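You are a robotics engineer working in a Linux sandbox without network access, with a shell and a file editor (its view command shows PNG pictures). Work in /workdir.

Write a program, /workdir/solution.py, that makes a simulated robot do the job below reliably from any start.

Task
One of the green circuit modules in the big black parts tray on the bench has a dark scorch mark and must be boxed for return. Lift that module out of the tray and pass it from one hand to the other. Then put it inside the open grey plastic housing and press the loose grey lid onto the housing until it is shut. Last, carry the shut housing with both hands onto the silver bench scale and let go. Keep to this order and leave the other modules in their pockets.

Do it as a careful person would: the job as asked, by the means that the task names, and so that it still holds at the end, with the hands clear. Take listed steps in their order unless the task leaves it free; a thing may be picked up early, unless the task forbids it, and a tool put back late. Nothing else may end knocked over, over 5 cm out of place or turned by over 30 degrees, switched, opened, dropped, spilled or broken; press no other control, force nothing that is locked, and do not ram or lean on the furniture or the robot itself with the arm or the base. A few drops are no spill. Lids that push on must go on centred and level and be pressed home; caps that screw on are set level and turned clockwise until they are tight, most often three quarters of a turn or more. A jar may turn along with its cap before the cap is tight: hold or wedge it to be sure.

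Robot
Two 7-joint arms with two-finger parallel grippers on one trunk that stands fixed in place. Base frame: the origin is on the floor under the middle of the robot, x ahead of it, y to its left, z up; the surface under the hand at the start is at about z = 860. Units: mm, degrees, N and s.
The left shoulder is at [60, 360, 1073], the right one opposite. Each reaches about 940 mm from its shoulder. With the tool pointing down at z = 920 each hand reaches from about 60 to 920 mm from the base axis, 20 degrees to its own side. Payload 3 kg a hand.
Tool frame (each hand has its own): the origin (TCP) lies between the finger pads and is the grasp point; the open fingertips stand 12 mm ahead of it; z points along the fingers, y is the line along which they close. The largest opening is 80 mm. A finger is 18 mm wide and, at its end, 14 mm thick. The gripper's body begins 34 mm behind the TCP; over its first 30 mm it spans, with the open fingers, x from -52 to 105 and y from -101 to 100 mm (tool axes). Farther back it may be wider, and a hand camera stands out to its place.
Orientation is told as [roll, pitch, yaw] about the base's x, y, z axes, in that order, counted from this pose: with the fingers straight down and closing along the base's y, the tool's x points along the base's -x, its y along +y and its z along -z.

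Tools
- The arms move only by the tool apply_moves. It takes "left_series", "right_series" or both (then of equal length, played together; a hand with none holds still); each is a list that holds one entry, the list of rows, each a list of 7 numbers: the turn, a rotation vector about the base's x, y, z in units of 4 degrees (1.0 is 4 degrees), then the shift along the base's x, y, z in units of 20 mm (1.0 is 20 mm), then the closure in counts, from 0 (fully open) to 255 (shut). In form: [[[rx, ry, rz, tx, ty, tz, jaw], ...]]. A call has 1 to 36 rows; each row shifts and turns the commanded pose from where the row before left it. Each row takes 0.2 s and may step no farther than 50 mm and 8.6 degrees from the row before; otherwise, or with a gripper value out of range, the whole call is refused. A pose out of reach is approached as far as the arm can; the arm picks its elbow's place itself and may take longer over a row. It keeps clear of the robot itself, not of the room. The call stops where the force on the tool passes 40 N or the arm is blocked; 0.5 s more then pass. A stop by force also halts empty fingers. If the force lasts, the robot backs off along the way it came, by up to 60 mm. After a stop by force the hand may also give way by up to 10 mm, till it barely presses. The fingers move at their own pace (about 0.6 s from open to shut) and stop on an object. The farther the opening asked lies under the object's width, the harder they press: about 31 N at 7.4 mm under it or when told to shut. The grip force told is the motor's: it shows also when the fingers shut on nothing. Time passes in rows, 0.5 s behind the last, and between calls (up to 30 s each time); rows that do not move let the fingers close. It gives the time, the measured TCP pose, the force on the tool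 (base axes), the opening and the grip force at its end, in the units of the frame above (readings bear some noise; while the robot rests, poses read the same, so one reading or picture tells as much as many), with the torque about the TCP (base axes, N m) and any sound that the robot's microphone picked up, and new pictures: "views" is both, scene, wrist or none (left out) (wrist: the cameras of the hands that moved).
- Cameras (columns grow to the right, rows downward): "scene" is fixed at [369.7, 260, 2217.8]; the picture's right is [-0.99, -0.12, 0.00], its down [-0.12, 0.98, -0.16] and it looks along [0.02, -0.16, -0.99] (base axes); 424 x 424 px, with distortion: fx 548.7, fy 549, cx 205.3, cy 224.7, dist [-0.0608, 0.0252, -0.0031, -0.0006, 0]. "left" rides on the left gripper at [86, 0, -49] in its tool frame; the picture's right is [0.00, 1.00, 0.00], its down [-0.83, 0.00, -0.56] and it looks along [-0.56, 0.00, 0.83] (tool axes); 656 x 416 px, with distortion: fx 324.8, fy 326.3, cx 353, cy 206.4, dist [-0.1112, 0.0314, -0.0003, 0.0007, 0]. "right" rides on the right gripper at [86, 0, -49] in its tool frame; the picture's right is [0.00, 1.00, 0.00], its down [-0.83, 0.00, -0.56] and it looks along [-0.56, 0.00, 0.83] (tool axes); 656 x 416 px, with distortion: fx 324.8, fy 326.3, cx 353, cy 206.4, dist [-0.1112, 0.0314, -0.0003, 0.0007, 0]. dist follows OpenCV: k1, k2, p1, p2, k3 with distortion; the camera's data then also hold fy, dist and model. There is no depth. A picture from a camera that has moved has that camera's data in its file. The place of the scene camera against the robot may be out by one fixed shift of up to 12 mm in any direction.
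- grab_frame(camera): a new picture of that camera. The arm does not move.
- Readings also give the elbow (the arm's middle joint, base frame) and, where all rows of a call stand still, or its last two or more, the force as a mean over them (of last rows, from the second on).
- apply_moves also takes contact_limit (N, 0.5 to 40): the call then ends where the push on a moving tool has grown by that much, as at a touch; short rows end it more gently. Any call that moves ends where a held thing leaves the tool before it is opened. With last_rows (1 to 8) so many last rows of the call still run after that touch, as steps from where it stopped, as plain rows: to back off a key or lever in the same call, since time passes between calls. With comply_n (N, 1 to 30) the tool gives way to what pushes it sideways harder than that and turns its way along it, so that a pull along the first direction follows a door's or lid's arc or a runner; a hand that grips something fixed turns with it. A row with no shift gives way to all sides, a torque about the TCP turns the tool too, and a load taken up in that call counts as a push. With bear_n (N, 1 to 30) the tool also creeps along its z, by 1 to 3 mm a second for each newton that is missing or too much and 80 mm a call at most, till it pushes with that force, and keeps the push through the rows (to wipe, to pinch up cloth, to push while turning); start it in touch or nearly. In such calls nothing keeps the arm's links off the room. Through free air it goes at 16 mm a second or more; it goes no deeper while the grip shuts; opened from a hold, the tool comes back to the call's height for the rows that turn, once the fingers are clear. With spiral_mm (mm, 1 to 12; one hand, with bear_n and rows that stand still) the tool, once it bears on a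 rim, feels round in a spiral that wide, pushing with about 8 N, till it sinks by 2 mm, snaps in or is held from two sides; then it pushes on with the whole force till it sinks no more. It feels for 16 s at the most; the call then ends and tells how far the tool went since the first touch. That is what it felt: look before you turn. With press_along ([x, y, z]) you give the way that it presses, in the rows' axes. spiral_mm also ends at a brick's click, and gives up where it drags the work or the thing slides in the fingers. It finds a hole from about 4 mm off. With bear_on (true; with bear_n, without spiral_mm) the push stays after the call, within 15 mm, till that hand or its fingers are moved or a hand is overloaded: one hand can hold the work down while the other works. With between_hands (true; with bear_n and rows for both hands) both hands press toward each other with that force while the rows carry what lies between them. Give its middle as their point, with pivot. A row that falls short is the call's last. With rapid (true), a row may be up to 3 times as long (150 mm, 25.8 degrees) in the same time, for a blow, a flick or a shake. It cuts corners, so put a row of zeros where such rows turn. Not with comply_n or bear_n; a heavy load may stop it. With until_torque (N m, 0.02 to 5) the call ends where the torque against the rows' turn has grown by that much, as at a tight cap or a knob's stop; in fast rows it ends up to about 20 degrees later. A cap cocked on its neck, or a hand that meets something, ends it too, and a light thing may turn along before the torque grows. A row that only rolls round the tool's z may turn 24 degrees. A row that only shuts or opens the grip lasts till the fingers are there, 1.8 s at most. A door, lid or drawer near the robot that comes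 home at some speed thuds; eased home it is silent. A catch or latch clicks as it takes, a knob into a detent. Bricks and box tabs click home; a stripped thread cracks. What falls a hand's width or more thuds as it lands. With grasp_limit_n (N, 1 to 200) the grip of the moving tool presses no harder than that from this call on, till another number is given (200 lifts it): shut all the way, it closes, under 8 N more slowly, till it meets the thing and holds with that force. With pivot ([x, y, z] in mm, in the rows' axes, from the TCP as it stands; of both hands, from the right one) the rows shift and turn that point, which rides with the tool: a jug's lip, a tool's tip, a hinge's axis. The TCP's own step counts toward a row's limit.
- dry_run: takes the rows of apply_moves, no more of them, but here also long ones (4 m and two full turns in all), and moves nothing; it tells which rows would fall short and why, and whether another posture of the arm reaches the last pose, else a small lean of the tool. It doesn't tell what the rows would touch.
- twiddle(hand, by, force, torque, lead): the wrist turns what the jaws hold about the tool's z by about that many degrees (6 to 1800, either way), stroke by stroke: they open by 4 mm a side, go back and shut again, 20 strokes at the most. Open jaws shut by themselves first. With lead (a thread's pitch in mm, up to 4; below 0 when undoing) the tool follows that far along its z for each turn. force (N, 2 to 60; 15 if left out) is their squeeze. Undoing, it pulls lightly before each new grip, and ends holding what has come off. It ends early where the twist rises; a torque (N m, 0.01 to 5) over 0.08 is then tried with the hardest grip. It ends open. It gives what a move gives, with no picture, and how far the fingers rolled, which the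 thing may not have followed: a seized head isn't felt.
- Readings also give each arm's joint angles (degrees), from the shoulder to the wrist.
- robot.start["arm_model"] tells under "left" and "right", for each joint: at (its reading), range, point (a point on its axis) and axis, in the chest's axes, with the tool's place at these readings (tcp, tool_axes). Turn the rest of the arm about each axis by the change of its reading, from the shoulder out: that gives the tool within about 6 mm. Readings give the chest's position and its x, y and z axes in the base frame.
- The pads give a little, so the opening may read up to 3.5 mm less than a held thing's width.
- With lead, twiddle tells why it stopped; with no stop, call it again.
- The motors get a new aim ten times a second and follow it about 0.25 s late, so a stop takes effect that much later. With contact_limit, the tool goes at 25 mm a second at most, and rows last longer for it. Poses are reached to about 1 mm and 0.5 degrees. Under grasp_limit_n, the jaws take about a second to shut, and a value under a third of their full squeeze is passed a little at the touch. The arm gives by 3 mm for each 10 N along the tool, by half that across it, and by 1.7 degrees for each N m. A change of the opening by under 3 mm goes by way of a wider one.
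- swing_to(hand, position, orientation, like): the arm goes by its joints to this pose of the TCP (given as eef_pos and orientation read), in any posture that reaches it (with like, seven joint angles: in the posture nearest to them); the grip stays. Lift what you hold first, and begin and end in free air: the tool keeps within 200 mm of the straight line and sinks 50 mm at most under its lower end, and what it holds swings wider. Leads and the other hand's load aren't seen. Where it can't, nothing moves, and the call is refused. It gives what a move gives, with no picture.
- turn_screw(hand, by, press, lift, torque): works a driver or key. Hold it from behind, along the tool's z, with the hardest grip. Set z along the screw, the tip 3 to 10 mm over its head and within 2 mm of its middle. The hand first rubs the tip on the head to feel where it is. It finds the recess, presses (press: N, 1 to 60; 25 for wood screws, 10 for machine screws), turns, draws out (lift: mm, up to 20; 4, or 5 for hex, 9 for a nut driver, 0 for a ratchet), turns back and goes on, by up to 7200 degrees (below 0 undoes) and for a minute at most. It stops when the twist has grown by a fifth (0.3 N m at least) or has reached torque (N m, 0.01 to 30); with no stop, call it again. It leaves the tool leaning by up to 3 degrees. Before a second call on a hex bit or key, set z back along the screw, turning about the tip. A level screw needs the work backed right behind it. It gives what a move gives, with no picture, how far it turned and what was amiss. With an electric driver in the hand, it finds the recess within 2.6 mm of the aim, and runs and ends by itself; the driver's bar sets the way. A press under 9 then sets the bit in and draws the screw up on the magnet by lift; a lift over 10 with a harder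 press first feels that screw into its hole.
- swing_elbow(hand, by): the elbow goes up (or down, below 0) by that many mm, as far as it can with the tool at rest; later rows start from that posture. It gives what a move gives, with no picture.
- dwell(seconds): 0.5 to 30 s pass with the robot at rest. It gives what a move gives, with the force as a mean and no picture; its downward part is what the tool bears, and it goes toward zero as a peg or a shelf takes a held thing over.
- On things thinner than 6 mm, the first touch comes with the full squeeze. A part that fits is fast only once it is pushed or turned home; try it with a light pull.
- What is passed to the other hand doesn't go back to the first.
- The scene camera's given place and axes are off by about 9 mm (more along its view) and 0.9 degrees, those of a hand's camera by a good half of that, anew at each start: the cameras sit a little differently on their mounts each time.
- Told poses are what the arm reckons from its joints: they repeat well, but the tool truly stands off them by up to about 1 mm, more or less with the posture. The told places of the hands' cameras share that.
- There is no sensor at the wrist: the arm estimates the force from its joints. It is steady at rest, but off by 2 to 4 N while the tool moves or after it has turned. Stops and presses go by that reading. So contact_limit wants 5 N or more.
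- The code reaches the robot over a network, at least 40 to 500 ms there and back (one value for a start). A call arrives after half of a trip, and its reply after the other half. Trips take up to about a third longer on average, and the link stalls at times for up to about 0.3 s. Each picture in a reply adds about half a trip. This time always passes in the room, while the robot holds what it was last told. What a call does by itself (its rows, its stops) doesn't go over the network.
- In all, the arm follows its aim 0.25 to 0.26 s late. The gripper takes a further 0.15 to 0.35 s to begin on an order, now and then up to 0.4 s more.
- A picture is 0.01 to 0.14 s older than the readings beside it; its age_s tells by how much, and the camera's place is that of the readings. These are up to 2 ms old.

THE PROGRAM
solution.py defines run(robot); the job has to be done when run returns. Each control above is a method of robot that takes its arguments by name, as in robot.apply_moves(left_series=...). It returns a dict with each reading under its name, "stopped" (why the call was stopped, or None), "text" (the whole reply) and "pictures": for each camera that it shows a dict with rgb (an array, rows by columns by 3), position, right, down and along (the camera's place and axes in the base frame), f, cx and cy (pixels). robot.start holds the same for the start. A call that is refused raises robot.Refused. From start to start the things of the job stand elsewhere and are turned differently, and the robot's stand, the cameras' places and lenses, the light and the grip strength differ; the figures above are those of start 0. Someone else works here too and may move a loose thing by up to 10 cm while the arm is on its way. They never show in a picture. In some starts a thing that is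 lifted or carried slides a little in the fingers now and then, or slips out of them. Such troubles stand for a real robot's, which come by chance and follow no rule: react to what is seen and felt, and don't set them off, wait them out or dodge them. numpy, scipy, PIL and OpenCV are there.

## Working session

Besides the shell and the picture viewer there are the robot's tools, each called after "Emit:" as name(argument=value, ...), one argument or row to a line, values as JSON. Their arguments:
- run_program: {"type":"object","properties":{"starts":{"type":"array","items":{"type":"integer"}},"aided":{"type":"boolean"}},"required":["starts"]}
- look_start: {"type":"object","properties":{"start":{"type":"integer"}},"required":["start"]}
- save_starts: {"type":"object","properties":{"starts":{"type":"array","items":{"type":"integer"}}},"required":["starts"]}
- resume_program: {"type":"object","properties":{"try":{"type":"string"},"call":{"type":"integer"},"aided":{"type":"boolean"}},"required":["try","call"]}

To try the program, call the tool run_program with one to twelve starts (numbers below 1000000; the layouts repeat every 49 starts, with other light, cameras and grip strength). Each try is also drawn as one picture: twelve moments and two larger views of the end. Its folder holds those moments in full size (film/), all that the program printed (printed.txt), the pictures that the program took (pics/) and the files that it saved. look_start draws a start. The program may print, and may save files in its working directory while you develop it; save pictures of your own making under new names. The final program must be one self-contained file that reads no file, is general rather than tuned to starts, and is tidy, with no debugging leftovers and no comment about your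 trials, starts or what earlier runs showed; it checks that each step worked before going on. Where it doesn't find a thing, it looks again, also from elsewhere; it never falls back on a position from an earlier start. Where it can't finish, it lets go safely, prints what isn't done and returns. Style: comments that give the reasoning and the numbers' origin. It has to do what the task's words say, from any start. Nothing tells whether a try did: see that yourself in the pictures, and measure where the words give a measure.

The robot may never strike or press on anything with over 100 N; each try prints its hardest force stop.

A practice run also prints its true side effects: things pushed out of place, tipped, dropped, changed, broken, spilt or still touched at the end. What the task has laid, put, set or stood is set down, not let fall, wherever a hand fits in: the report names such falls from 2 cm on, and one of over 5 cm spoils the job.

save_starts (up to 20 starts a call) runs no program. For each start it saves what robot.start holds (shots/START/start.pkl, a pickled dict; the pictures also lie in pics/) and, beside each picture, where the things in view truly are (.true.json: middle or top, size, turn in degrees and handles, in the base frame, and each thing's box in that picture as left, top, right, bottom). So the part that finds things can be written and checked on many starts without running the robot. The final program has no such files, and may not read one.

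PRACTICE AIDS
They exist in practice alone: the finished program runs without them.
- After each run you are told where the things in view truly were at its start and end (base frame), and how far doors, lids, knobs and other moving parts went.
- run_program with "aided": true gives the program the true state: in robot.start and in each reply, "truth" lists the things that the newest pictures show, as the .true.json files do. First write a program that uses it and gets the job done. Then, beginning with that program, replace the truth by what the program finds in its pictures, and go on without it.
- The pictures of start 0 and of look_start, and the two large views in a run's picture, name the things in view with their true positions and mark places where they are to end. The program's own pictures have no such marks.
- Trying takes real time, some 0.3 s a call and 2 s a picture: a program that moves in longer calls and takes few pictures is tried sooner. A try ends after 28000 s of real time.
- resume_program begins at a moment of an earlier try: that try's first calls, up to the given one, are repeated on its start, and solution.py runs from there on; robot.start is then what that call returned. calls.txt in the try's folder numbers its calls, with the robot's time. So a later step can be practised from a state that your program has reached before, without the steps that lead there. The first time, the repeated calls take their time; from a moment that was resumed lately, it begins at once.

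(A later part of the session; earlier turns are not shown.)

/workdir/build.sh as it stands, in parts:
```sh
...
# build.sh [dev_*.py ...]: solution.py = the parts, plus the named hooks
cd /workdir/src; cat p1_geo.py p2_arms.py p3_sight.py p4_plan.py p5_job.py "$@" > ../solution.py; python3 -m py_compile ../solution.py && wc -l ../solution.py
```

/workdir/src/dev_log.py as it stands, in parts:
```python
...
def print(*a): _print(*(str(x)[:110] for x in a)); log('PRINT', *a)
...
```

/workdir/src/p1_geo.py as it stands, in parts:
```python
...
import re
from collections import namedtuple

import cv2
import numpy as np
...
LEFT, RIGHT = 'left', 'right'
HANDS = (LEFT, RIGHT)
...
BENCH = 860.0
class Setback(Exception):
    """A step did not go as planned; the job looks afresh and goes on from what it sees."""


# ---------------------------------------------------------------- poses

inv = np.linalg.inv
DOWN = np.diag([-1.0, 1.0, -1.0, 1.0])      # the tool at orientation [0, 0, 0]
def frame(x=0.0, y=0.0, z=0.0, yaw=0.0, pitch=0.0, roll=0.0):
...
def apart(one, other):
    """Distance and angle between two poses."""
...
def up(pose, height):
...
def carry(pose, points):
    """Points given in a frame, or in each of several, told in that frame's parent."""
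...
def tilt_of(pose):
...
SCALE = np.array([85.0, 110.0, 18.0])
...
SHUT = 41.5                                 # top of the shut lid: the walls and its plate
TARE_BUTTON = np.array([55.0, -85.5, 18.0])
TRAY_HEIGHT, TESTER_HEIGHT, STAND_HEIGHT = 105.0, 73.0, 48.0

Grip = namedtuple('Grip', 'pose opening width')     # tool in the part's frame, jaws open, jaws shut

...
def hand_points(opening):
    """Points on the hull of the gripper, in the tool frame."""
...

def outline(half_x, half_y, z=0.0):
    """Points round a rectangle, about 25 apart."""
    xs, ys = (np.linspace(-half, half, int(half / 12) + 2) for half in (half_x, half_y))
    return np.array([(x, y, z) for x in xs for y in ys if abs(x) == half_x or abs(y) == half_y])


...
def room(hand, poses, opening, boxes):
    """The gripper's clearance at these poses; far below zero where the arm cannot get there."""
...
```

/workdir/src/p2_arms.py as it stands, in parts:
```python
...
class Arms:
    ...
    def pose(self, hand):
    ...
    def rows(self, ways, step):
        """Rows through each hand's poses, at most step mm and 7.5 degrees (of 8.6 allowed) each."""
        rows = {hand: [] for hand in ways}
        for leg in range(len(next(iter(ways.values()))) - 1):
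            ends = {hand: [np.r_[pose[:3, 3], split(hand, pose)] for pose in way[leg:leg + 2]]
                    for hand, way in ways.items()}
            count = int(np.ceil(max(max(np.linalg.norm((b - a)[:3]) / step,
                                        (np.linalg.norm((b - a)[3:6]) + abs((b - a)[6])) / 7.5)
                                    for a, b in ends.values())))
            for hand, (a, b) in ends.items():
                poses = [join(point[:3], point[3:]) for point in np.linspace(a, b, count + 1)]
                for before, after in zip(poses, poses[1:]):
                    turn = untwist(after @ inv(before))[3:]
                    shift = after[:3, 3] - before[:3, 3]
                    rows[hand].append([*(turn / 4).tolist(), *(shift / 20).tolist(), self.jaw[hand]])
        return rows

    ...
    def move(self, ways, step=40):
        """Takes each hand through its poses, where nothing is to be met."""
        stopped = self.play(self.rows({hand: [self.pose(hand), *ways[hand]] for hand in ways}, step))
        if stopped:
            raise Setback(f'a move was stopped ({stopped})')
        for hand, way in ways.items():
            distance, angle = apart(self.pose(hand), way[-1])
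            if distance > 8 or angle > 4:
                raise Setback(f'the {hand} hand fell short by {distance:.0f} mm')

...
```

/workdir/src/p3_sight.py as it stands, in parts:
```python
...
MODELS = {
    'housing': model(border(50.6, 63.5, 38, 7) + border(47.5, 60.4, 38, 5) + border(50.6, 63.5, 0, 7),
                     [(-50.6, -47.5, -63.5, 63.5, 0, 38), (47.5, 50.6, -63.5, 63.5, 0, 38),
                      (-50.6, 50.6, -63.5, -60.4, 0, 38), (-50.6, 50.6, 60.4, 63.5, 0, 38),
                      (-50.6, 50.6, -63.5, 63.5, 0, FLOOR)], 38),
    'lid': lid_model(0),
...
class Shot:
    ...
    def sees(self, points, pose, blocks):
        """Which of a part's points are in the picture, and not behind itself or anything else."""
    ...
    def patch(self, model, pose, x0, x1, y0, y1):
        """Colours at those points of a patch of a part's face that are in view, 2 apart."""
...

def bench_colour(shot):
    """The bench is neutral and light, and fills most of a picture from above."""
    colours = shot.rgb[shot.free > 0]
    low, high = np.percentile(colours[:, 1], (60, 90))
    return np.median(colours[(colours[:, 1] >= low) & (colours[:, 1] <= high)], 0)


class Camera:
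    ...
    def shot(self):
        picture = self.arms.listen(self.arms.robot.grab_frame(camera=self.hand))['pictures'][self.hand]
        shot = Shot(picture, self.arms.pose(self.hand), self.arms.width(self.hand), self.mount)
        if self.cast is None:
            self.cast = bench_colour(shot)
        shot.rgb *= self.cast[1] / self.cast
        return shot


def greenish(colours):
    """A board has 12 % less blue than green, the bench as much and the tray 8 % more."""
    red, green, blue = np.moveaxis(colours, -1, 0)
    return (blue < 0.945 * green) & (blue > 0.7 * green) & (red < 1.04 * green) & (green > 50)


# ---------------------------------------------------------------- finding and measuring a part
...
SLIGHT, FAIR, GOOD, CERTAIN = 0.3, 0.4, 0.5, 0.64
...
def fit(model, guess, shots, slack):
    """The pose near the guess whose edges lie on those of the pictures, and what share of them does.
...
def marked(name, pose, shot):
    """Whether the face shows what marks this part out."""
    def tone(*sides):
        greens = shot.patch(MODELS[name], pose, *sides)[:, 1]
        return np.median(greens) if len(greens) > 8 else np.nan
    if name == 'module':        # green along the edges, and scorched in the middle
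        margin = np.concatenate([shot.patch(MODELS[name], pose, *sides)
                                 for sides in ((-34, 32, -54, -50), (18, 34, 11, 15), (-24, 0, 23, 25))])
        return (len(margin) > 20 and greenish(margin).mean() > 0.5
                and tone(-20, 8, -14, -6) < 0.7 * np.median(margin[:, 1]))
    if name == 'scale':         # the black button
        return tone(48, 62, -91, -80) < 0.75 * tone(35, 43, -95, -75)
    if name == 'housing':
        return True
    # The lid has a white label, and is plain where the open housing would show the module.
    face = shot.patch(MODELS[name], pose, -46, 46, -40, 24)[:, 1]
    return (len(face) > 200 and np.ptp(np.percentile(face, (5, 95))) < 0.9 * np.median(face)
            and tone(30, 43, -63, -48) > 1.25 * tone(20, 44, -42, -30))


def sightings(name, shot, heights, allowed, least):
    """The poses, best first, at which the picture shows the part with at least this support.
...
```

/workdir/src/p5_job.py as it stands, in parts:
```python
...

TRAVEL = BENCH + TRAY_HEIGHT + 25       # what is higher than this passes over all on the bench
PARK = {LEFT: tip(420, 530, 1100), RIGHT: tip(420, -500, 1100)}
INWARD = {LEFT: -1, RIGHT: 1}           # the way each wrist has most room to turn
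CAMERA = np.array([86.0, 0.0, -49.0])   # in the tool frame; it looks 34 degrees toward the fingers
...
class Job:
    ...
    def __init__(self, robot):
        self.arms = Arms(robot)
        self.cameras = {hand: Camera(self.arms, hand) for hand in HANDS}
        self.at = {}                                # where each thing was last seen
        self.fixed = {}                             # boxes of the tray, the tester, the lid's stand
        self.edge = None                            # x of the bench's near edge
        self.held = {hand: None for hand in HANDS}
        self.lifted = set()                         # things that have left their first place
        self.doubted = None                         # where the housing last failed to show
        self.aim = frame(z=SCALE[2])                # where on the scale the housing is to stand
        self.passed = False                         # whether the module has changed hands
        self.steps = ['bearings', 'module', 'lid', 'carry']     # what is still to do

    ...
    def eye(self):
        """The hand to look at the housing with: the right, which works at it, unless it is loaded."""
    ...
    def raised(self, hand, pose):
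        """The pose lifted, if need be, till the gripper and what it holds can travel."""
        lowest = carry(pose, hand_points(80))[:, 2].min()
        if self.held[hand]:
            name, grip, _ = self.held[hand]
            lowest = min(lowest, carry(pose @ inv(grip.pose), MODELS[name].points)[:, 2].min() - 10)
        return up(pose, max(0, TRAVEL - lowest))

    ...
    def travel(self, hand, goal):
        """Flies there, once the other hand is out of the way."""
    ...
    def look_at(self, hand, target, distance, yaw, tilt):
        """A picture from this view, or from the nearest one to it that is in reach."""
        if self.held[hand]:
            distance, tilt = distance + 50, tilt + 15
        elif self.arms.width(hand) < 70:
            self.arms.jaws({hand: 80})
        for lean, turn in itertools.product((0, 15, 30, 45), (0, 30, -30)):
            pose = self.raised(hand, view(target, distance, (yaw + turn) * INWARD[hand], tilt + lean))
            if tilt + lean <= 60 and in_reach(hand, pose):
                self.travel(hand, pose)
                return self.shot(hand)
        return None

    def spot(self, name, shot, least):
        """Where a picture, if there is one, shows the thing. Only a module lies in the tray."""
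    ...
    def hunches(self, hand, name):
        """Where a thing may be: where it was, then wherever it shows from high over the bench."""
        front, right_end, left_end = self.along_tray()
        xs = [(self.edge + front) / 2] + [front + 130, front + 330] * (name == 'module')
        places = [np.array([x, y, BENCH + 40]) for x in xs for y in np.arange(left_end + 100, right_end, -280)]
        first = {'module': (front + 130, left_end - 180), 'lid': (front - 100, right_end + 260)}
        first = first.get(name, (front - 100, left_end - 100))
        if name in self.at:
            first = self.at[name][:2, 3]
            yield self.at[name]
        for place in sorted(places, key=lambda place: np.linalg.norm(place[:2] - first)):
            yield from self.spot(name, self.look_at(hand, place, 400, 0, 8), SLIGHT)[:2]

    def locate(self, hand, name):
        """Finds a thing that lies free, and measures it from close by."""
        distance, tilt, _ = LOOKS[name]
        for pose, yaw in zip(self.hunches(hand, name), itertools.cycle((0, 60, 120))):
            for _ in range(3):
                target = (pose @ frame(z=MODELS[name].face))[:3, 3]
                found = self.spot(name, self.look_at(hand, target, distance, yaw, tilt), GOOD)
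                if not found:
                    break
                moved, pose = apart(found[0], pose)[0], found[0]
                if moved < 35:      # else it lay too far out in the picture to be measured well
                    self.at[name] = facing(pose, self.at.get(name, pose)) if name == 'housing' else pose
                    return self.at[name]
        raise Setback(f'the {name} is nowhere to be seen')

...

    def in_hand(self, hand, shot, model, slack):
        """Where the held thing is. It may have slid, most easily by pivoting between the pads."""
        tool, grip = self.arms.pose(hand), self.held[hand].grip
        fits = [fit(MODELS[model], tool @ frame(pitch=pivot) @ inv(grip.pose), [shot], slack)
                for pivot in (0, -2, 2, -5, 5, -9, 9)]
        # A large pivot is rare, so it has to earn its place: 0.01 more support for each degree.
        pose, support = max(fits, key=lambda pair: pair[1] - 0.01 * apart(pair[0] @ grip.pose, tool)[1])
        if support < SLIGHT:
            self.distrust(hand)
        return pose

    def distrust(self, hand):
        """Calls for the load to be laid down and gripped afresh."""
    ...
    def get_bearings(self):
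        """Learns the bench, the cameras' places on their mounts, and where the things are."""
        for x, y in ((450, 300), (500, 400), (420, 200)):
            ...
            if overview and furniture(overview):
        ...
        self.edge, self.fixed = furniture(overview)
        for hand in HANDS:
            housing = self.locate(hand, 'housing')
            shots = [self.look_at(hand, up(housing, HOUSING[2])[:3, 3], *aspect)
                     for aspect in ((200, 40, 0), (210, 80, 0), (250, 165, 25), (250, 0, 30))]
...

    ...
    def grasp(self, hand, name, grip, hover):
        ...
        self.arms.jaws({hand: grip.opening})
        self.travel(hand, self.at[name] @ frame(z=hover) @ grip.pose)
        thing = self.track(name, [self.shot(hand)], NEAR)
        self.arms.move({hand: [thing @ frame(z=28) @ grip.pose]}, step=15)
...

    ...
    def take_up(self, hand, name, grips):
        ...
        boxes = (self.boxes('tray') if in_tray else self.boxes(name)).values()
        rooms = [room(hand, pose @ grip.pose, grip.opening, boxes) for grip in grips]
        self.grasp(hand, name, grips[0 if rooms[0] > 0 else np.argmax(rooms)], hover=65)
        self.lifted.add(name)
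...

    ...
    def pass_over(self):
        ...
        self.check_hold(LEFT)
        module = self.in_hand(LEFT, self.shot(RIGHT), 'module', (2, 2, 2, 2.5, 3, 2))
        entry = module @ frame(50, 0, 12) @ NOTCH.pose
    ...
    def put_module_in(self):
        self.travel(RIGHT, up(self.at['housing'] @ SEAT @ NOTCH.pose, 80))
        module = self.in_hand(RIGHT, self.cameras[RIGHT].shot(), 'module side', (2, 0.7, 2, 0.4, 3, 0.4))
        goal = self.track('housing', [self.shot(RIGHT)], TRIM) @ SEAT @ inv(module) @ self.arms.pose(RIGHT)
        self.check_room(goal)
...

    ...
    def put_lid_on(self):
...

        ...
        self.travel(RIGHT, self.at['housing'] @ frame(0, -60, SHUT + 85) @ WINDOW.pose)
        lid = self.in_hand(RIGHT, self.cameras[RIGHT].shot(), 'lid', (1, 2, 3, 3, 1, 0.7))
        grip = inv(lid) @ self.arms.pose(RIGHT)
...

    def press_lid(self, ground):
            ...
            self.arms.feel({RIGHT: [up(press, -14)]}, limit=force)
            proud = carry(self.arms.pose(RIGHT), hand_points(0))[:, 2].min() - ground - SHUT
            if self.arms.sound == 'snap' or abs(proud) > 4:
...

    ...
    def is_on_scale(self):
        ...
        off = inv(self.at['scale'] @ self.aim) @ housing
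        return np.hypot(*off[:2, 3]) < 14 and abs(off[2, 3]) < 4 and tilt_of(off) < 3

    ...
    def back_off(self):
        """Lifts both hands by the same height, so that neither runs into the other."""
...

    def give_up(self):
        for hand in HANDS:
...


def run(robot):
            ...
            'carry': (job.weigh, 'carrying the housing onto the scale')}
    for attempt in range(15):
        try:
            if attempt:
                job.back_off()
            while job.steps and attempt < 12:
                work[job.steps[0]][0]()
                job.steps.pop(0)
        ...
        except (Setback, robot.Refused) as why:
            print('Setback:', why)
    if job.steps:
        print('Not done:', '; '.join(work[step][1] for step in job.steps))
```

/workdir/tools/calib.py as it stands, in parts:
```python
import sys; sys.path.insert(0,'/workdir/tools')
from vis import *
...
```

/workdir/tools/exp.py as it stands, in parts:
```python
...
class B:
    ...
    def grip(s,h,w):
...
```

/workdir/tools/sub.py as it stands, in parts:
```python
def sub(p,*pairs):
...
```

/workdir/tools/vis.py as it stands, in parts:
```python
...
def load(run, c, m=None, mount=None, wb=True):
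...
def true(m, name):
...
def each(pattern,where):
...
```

```bash
cd /workdir && cat > /tmp/e3.py <<'EOF'
import sys; sys.path.insert(0,'/workdir/tools')
from sub import sub
sub('p1_geo.py',
('''    """A step did not go as planned; the job looks afresh and goes on from what it sees."""
''','''    """A step did not go as planned; the job looks afresh and goes on from what it sees."""


class FellShort(Setback):
    """An arm could not quite reach a pose."""
'''),
('''TRAY_HEIGHT, TESTER_HEIGHT, STAND_HEIGHT = 105.0, 73.0, 48.0
''','''TRAY_HEIGHT, TESTER_HEIGHT, STAND_HEIGHT = 105.0, 73.0, 48.0
TRAVEL = BENCH + TRAY_HEIGHT + 25           # what is higher than this passes over all on the bench
'''),
('''def outline(half_x''','''def lowest(pose, opening=80):
    return carry(pose, hand_points(opening))[:, 2].min()


def outline(half_x'''))
sub('p2_arms.py',
('''        """Rows through each hand's poses, at most step mm and 7.5 degrees (of 8.6 allowed) each."""
''','''        """Rows through each hand's poses, at most step mm and 7.5 degrees (of 8.6 allowed) each.

        Down among the things it is 8 mm at most: a stop comes 0.25 s late, and the 10 mm that are
        then still to come add 33 N to the 40 at which the robot stops.
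        """
'''),
('''            count = int(np.ceil(max(max(np.linalg.norm((b - a)[:3]) / step,
''','''            pace = min(step, 8) if any(lowest(way[leg + 1]) < TRAVEL - 5 for way in ways.values()) else step
            count = int(np.ceil(max(max(np.linalg.norm((b - a)[:3]) / pace,
'''),
("raise Setback(f'the {hand} hand fell short","raise FellShort(f'the {hand} hand fell short"))
sub('p3_sight.py',
('''def bench_colour(shot):
    """The bench is neutral and light, and fills most of a picture from above."""
    colours = shot.rgb[shot.free > 0]
''','''def bench_colour(shot, below=np.inf):
    """The bench is neutral and light, and fills most of a picture from above."""
    colours = shot.rgb[(shot.free > 0) & (shot.rgb.max(-1) < below)]
'''),
("self.cast = bench_colour(shot)\n","self.cast = bench_colour(shot, below=250)       # what is clipped has lost its colour\n"),
('''    def tone(*sides):
        greens = shot.patch(MODELS[name], pose, *sides)[:, 1]
        return np.median(greens) if len(greens) > 8 else np.nan
''','''    def tone(*sides, rank=50):
        greens = shot.patch(MODELS[name], pose, *sides)[:, 1]
        return np.percentile(greens, rank) if len(greens) > 8 else np.nan
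'''),
('''    if name == 'scale':         # the black button
        return tone(48, 62, -91, -80) < 0.75 * tone(35, 43, -95, -75)
''','''    if name == 'scale':
        # The button is at 0.2 to 0.75 of the plate beside it. Reflections can take the bare plate
        # down to 0.7 as well, so the button must also beat the like place at the other end.
        button = tone(46, 64, -94, -77, rank=15) / tone(35, 43, -95, -75)
        bare = tone(-64, -46, 77, 94, rank=15) / tone(-43, -35, 75, 95)
        return button < min(0.82, 0.9 * np.nan_to_num(bare, nan=0.7))
'''),
('''    return (len(face) > 200 and np.ptp(np.percentile(face, (5, 95))) < 0.9 * np.median(face)
            and tone(30, 43, -63, -48) > 1.25 * tone(20, 44, -42, -30))
''','''    grey = tone(20, 44, -42, -30)
    return (len(face) > 200 and np.ptp(np.percentile(face, (5, 95))) < 0.9 * np.median(face)
            and tone(30, 43, -63, -48) > min(1.25 * grey, (grey + 255) / 2))
'''))
sub('p5_job.py',
('''TRAVEL = BENCH + TRAY_HEIGHT + 25       # what is higher than this passes over all on the bench
''',''),
('''        lowest = carry(pose, hand_points(80))[:, 2].min()
''','''        bottom = lowest(pose)
'''),
("lowest = min(lowest, carry(","bottom = min(bottom, carry("),
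("max(0, TRAVEL - lowest))","max(0, TRAVEL - bottom))"),
("proud = carry(self.arms.pose(RIGHT), hand_points(0))[:, 2].min() - ground - SHUT","proud = lowest(self.arms.pose(RIGHT), 0) - ground - SHUT"),
('''        self.steps = ['bearings',''','''        self.retries = 0                            # setbacks so far; each changes the views a little
        self.steps = ['bearings','''),
('''                self.travel(hand, pose)
                return self.shot(hand)
''','''                with suppress(FellShort):       # a picture tells where it was taken from
                    self.travel(hand, pose)
                return self.shot(hand)
'''),
('''        for place in sorted(places, key=lambda place: np.linalg.norm(place[:2] - first)):
            yield from self.spot(name, self.look_at(hand, place, 400, 0, 8), SLIGHT)[:2]
''','''        yaw, tilt = ((0, 8), (35, 22), (80, 12))[self.retries % 3]
        for place in sorted(places, key=lambda place: np.linalg.norm(place[:2] - first)):
            yield from self.spot(name, self.look_at(hand, place, 400, yaw, tilt), SLIGHT)[:2]
'''),
("def in_hand(self, hand, shot, model, slack):","def in_hand(self, hand, shot, model, slack, least):"),
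('''        if support < SLIGHT:
            self.distrust(hand)''','''        if support < least:
            self.distrust(hand)'''),
("'module', (2, 2, 2, 2.5, 3, 2))","'module', (2, 2, 2, 2.5, 3, 2), SLIGHT)"),
('''        module = self.in_hand(RIGHT, self.cameras[RIGHT].shot(), 'module side', (2, 0.7, 2, 0.4, 3, 0.4))
''','''        # From 65 away a millimetre is five pixels, so even the true pose finds little support.
        module = self.in_hand(RIGHT, self.cameras[RIGHT].shot(), 'module side', (2, 1.5, 2, 1, 3, 1), 0.22)
'''),
("'lid', (1, 2, 3, 3, 1, 0.7))","'lid', (2, 2, 2, 2.5, 2, 1), FAIR)"),
('''        for hand in HANDS:
            housing = self.locate(hand, 'housing')
''','''        for hand in (hand for hand in HANDS if self.cameras[hand].mount is None):
            housing = self.locate(hand, 'housing')
'''),
('''        self.travel(hand, self.at[name] @ frame(z=hover) @ grip.pose)
''','''        self.travel(hand, up(self.at[name] @ frame(z=28) @ grip.pose, hover - 28))
'''),
('''        rooms = [room(hand, pose @ grip.pose, grip.opening, boxes) for grip in grips]
''','''        way = np.array([pose, pose @ frame(z=28)])
        rooms = [room(hand, way @ grip.pose, grip.opening, boxes).min() for grip in grips]
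        if max(rooms) < -8:     # the boxes are drawn up to that much too large
            raise Setback(f'there is no room to take hold of the {name}')
'''),
("abs(off[2, 3]) < 4 and tilt_of(off) < 3","abs(off[2, 3]) < SCALE[2] / 3 and tilt_of(off) < 4"),
('''    def give_up(self):''','''    def start_over(self, again):
        """After a setback. The same one again may lie with the grip, so that is then renewed."""
        self.retries += 1
        self.back_off()
        if again and self.held[RIGHT]:
            self.held[RIGHT] = self.held[RIGHT]._replace(sound=False)

    def give_up(self):'''),
('''    for attempt in range(15):
        try:
            if attempt:
                job.back_off()
            while job.steps and attempt < 12:
''','''    setbacks = []
    while len(setbacks) < PATIENCE + 3:     # three more goes at letting go safely
        try:
            if setbacks:
                job.start_over(again=setbacks[-2:-1] == setbacks[-1:])
            while job.steps and len(setbacks) < PATIENCE:
'''),
('''            print('Setback:', why)
''','''            print('Setback:', why)
            setbacks.append(str(why))
'''),
('''INWARD = {''','''PATIENCE = 16                           # setbacks after which the job is given up
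INWARD = {'''))
sub('p1_geo.py',("from collections import namedtuple\n","from collections import namedtuple\nfrom contextlib import suppress\n"))
EOF
python3 /tmp/e3.py && ./build.sh dev_log.py && cat > /tmp/t8.py <<'EOF'
import sys; sys.path.insert(0,'/workdir/tools')
from vis import *
for c in ('c003','c033','c035'):
    m=pickle.load(open(f'/workdir/runs/018_start111/{c}.pkl','rb')); s=load('018_start111',c,m,m['mount'] if m['mount'] is not None else np.eye(4),False)
    if c=='c003': cast=bench_colour(s,250); print(cast,bench_colour(s))
    s.rgb*=cast[1]/cast
    for n,h in (('module',[909]),('scale',[860]),('lid',[918])):
        f=sightings(n,s,h,lambda p:True,SLIGHT); print(c,n,[np.round(apart(p,true(m,n)[0])).tolist() for p in f[:3]])
    T=true(m,'module')[0]; P,q=fit(MODELS['module'],T,[s],(4,4,4,1,1,2)); mg=np.concatenate([s.patch(MODELS['module'],P,*x) for x in ((-34, 32, -54, -50), (18, 34, 11, 15), (-24, 0, 23, 25))])
    print(q,np.median(mg,0),greenish(mg).mean(),greenish(s.patch(MODELS['module'],P,-40,40,-52,16)).sum(),np.median(s.patch(MODELS['module'],P,-20,8,-14,-6),0))
EOF
OMP_NUM_THREADS=1 python3 /tmp/t8.py; python3 tools/ev.py -a 018_start124 | grep -A7 "fingers met" | cut -c1-150
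```

```text
1613 ../solution.py
[203. 208. 205.] [255. 255. 255.]
c003 module [[11.0, 1.0]]
c003 scale [[7.0, 1.0]]
c003 lid [[192.0, 62.0], [199.0, 151.0]]
0.5068759719465189 [219.8 222.4 203.7] 0.9433962264150944 255 [103.5  96.   92. ]
c033 module [[4.0, 1.0]]
c033 scale [[3.0, 2.0]]
c033 lid [[2.0, 1.0], [180.0, 29.0]]
0.5767533722555994 [208.6 211.2 196.3] 0.9935483870967742 561 [76.9 71.8 69.7]
c035 module []
c035 scale [[5.0, 1.0]]
c035 lid []
0.5664041961437046 [260.8 254.6 255.9] 0.037037037037037035 91 [nan nan nan]
PRINT Setback: the fingers met something on their way to the housing
48 PIC right loc | housing ([481, -12, 879], -60, 0)
48 spot housing 1 q0.83 err [ 1.8 -0.4 0.8] yaw -0 tilt 0.1/0 cpu 0
50 spot housing 1 q0.82 err [ 1.3 -0.1 0. ] yaw 0.3 tilt 0.3/0 cpu 0
50 slide None cpu 0
54 spot module 1 q0.71 err [-2.7 -2.3 1.2] yaw 0.1 tilt 0.2/0 cpu 1
56 spot module 1 q0.72 err [-1.2 -1.3 1.2] yaw 0.3 tilt 0.2/0 cpu 0
59 track module q0.66 err [-0.5 0.3 1.2] yaw 0.3 tilt 0.6/0 moved [ 0.4 1.6 0.1 -0. 0.8 0. ]
numpy/_core/fromnumeric.py:3860: RuntimeWarning: Mean of empty slice.
  return _methods._mean(a, axis=axis, dtype=dtype,
numpy/_core/_methods.py:136: RuntimeWarning: invalid value encountered in divide
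  ret = um.true_divide(
```

```bash
cd /workdir && python3 - <<'EOF'
import sys; sys.path.insert(0,'/workdir/tools')
from sub import sub
sub('p3_sight.py',
('''    """A board has 12 % less blue than green, the bench as much and the tray 8 % more."""
''','''    """A board has 12 % less blue than green, the bench as much and the tray 8 % more.

    What glares till it is clipped may be of any colour.
    """
'''),
("& (red < 1.04 * green) & (green > 50)\n","& (red < 1.04 * green) & (green > 50) | (green > 245)\n"))
sub('p5_job.py',
('''        for pose, yaw in zip(self.hunches(hand, name), itertools.cycle((0, 60, 120))):
''','''        # Glare and shadow change with the view, so each hunch is looked into from another side.
        aspects = itertools.cycle(((0, tilt), (60, tilt + 18), (120, abs(tilt - 12))))
        for pose, aspect in zip(self.hunches(hand, name), aspects):
'''),
("self.look_at(hand, target, distance, yaw, tilt), GOOD)","self.look_at(hand, target, distance, *aspect), GOOD)"))
EOF
./build.sh dev_log.py
```

```text
1618 ../solution.py
```

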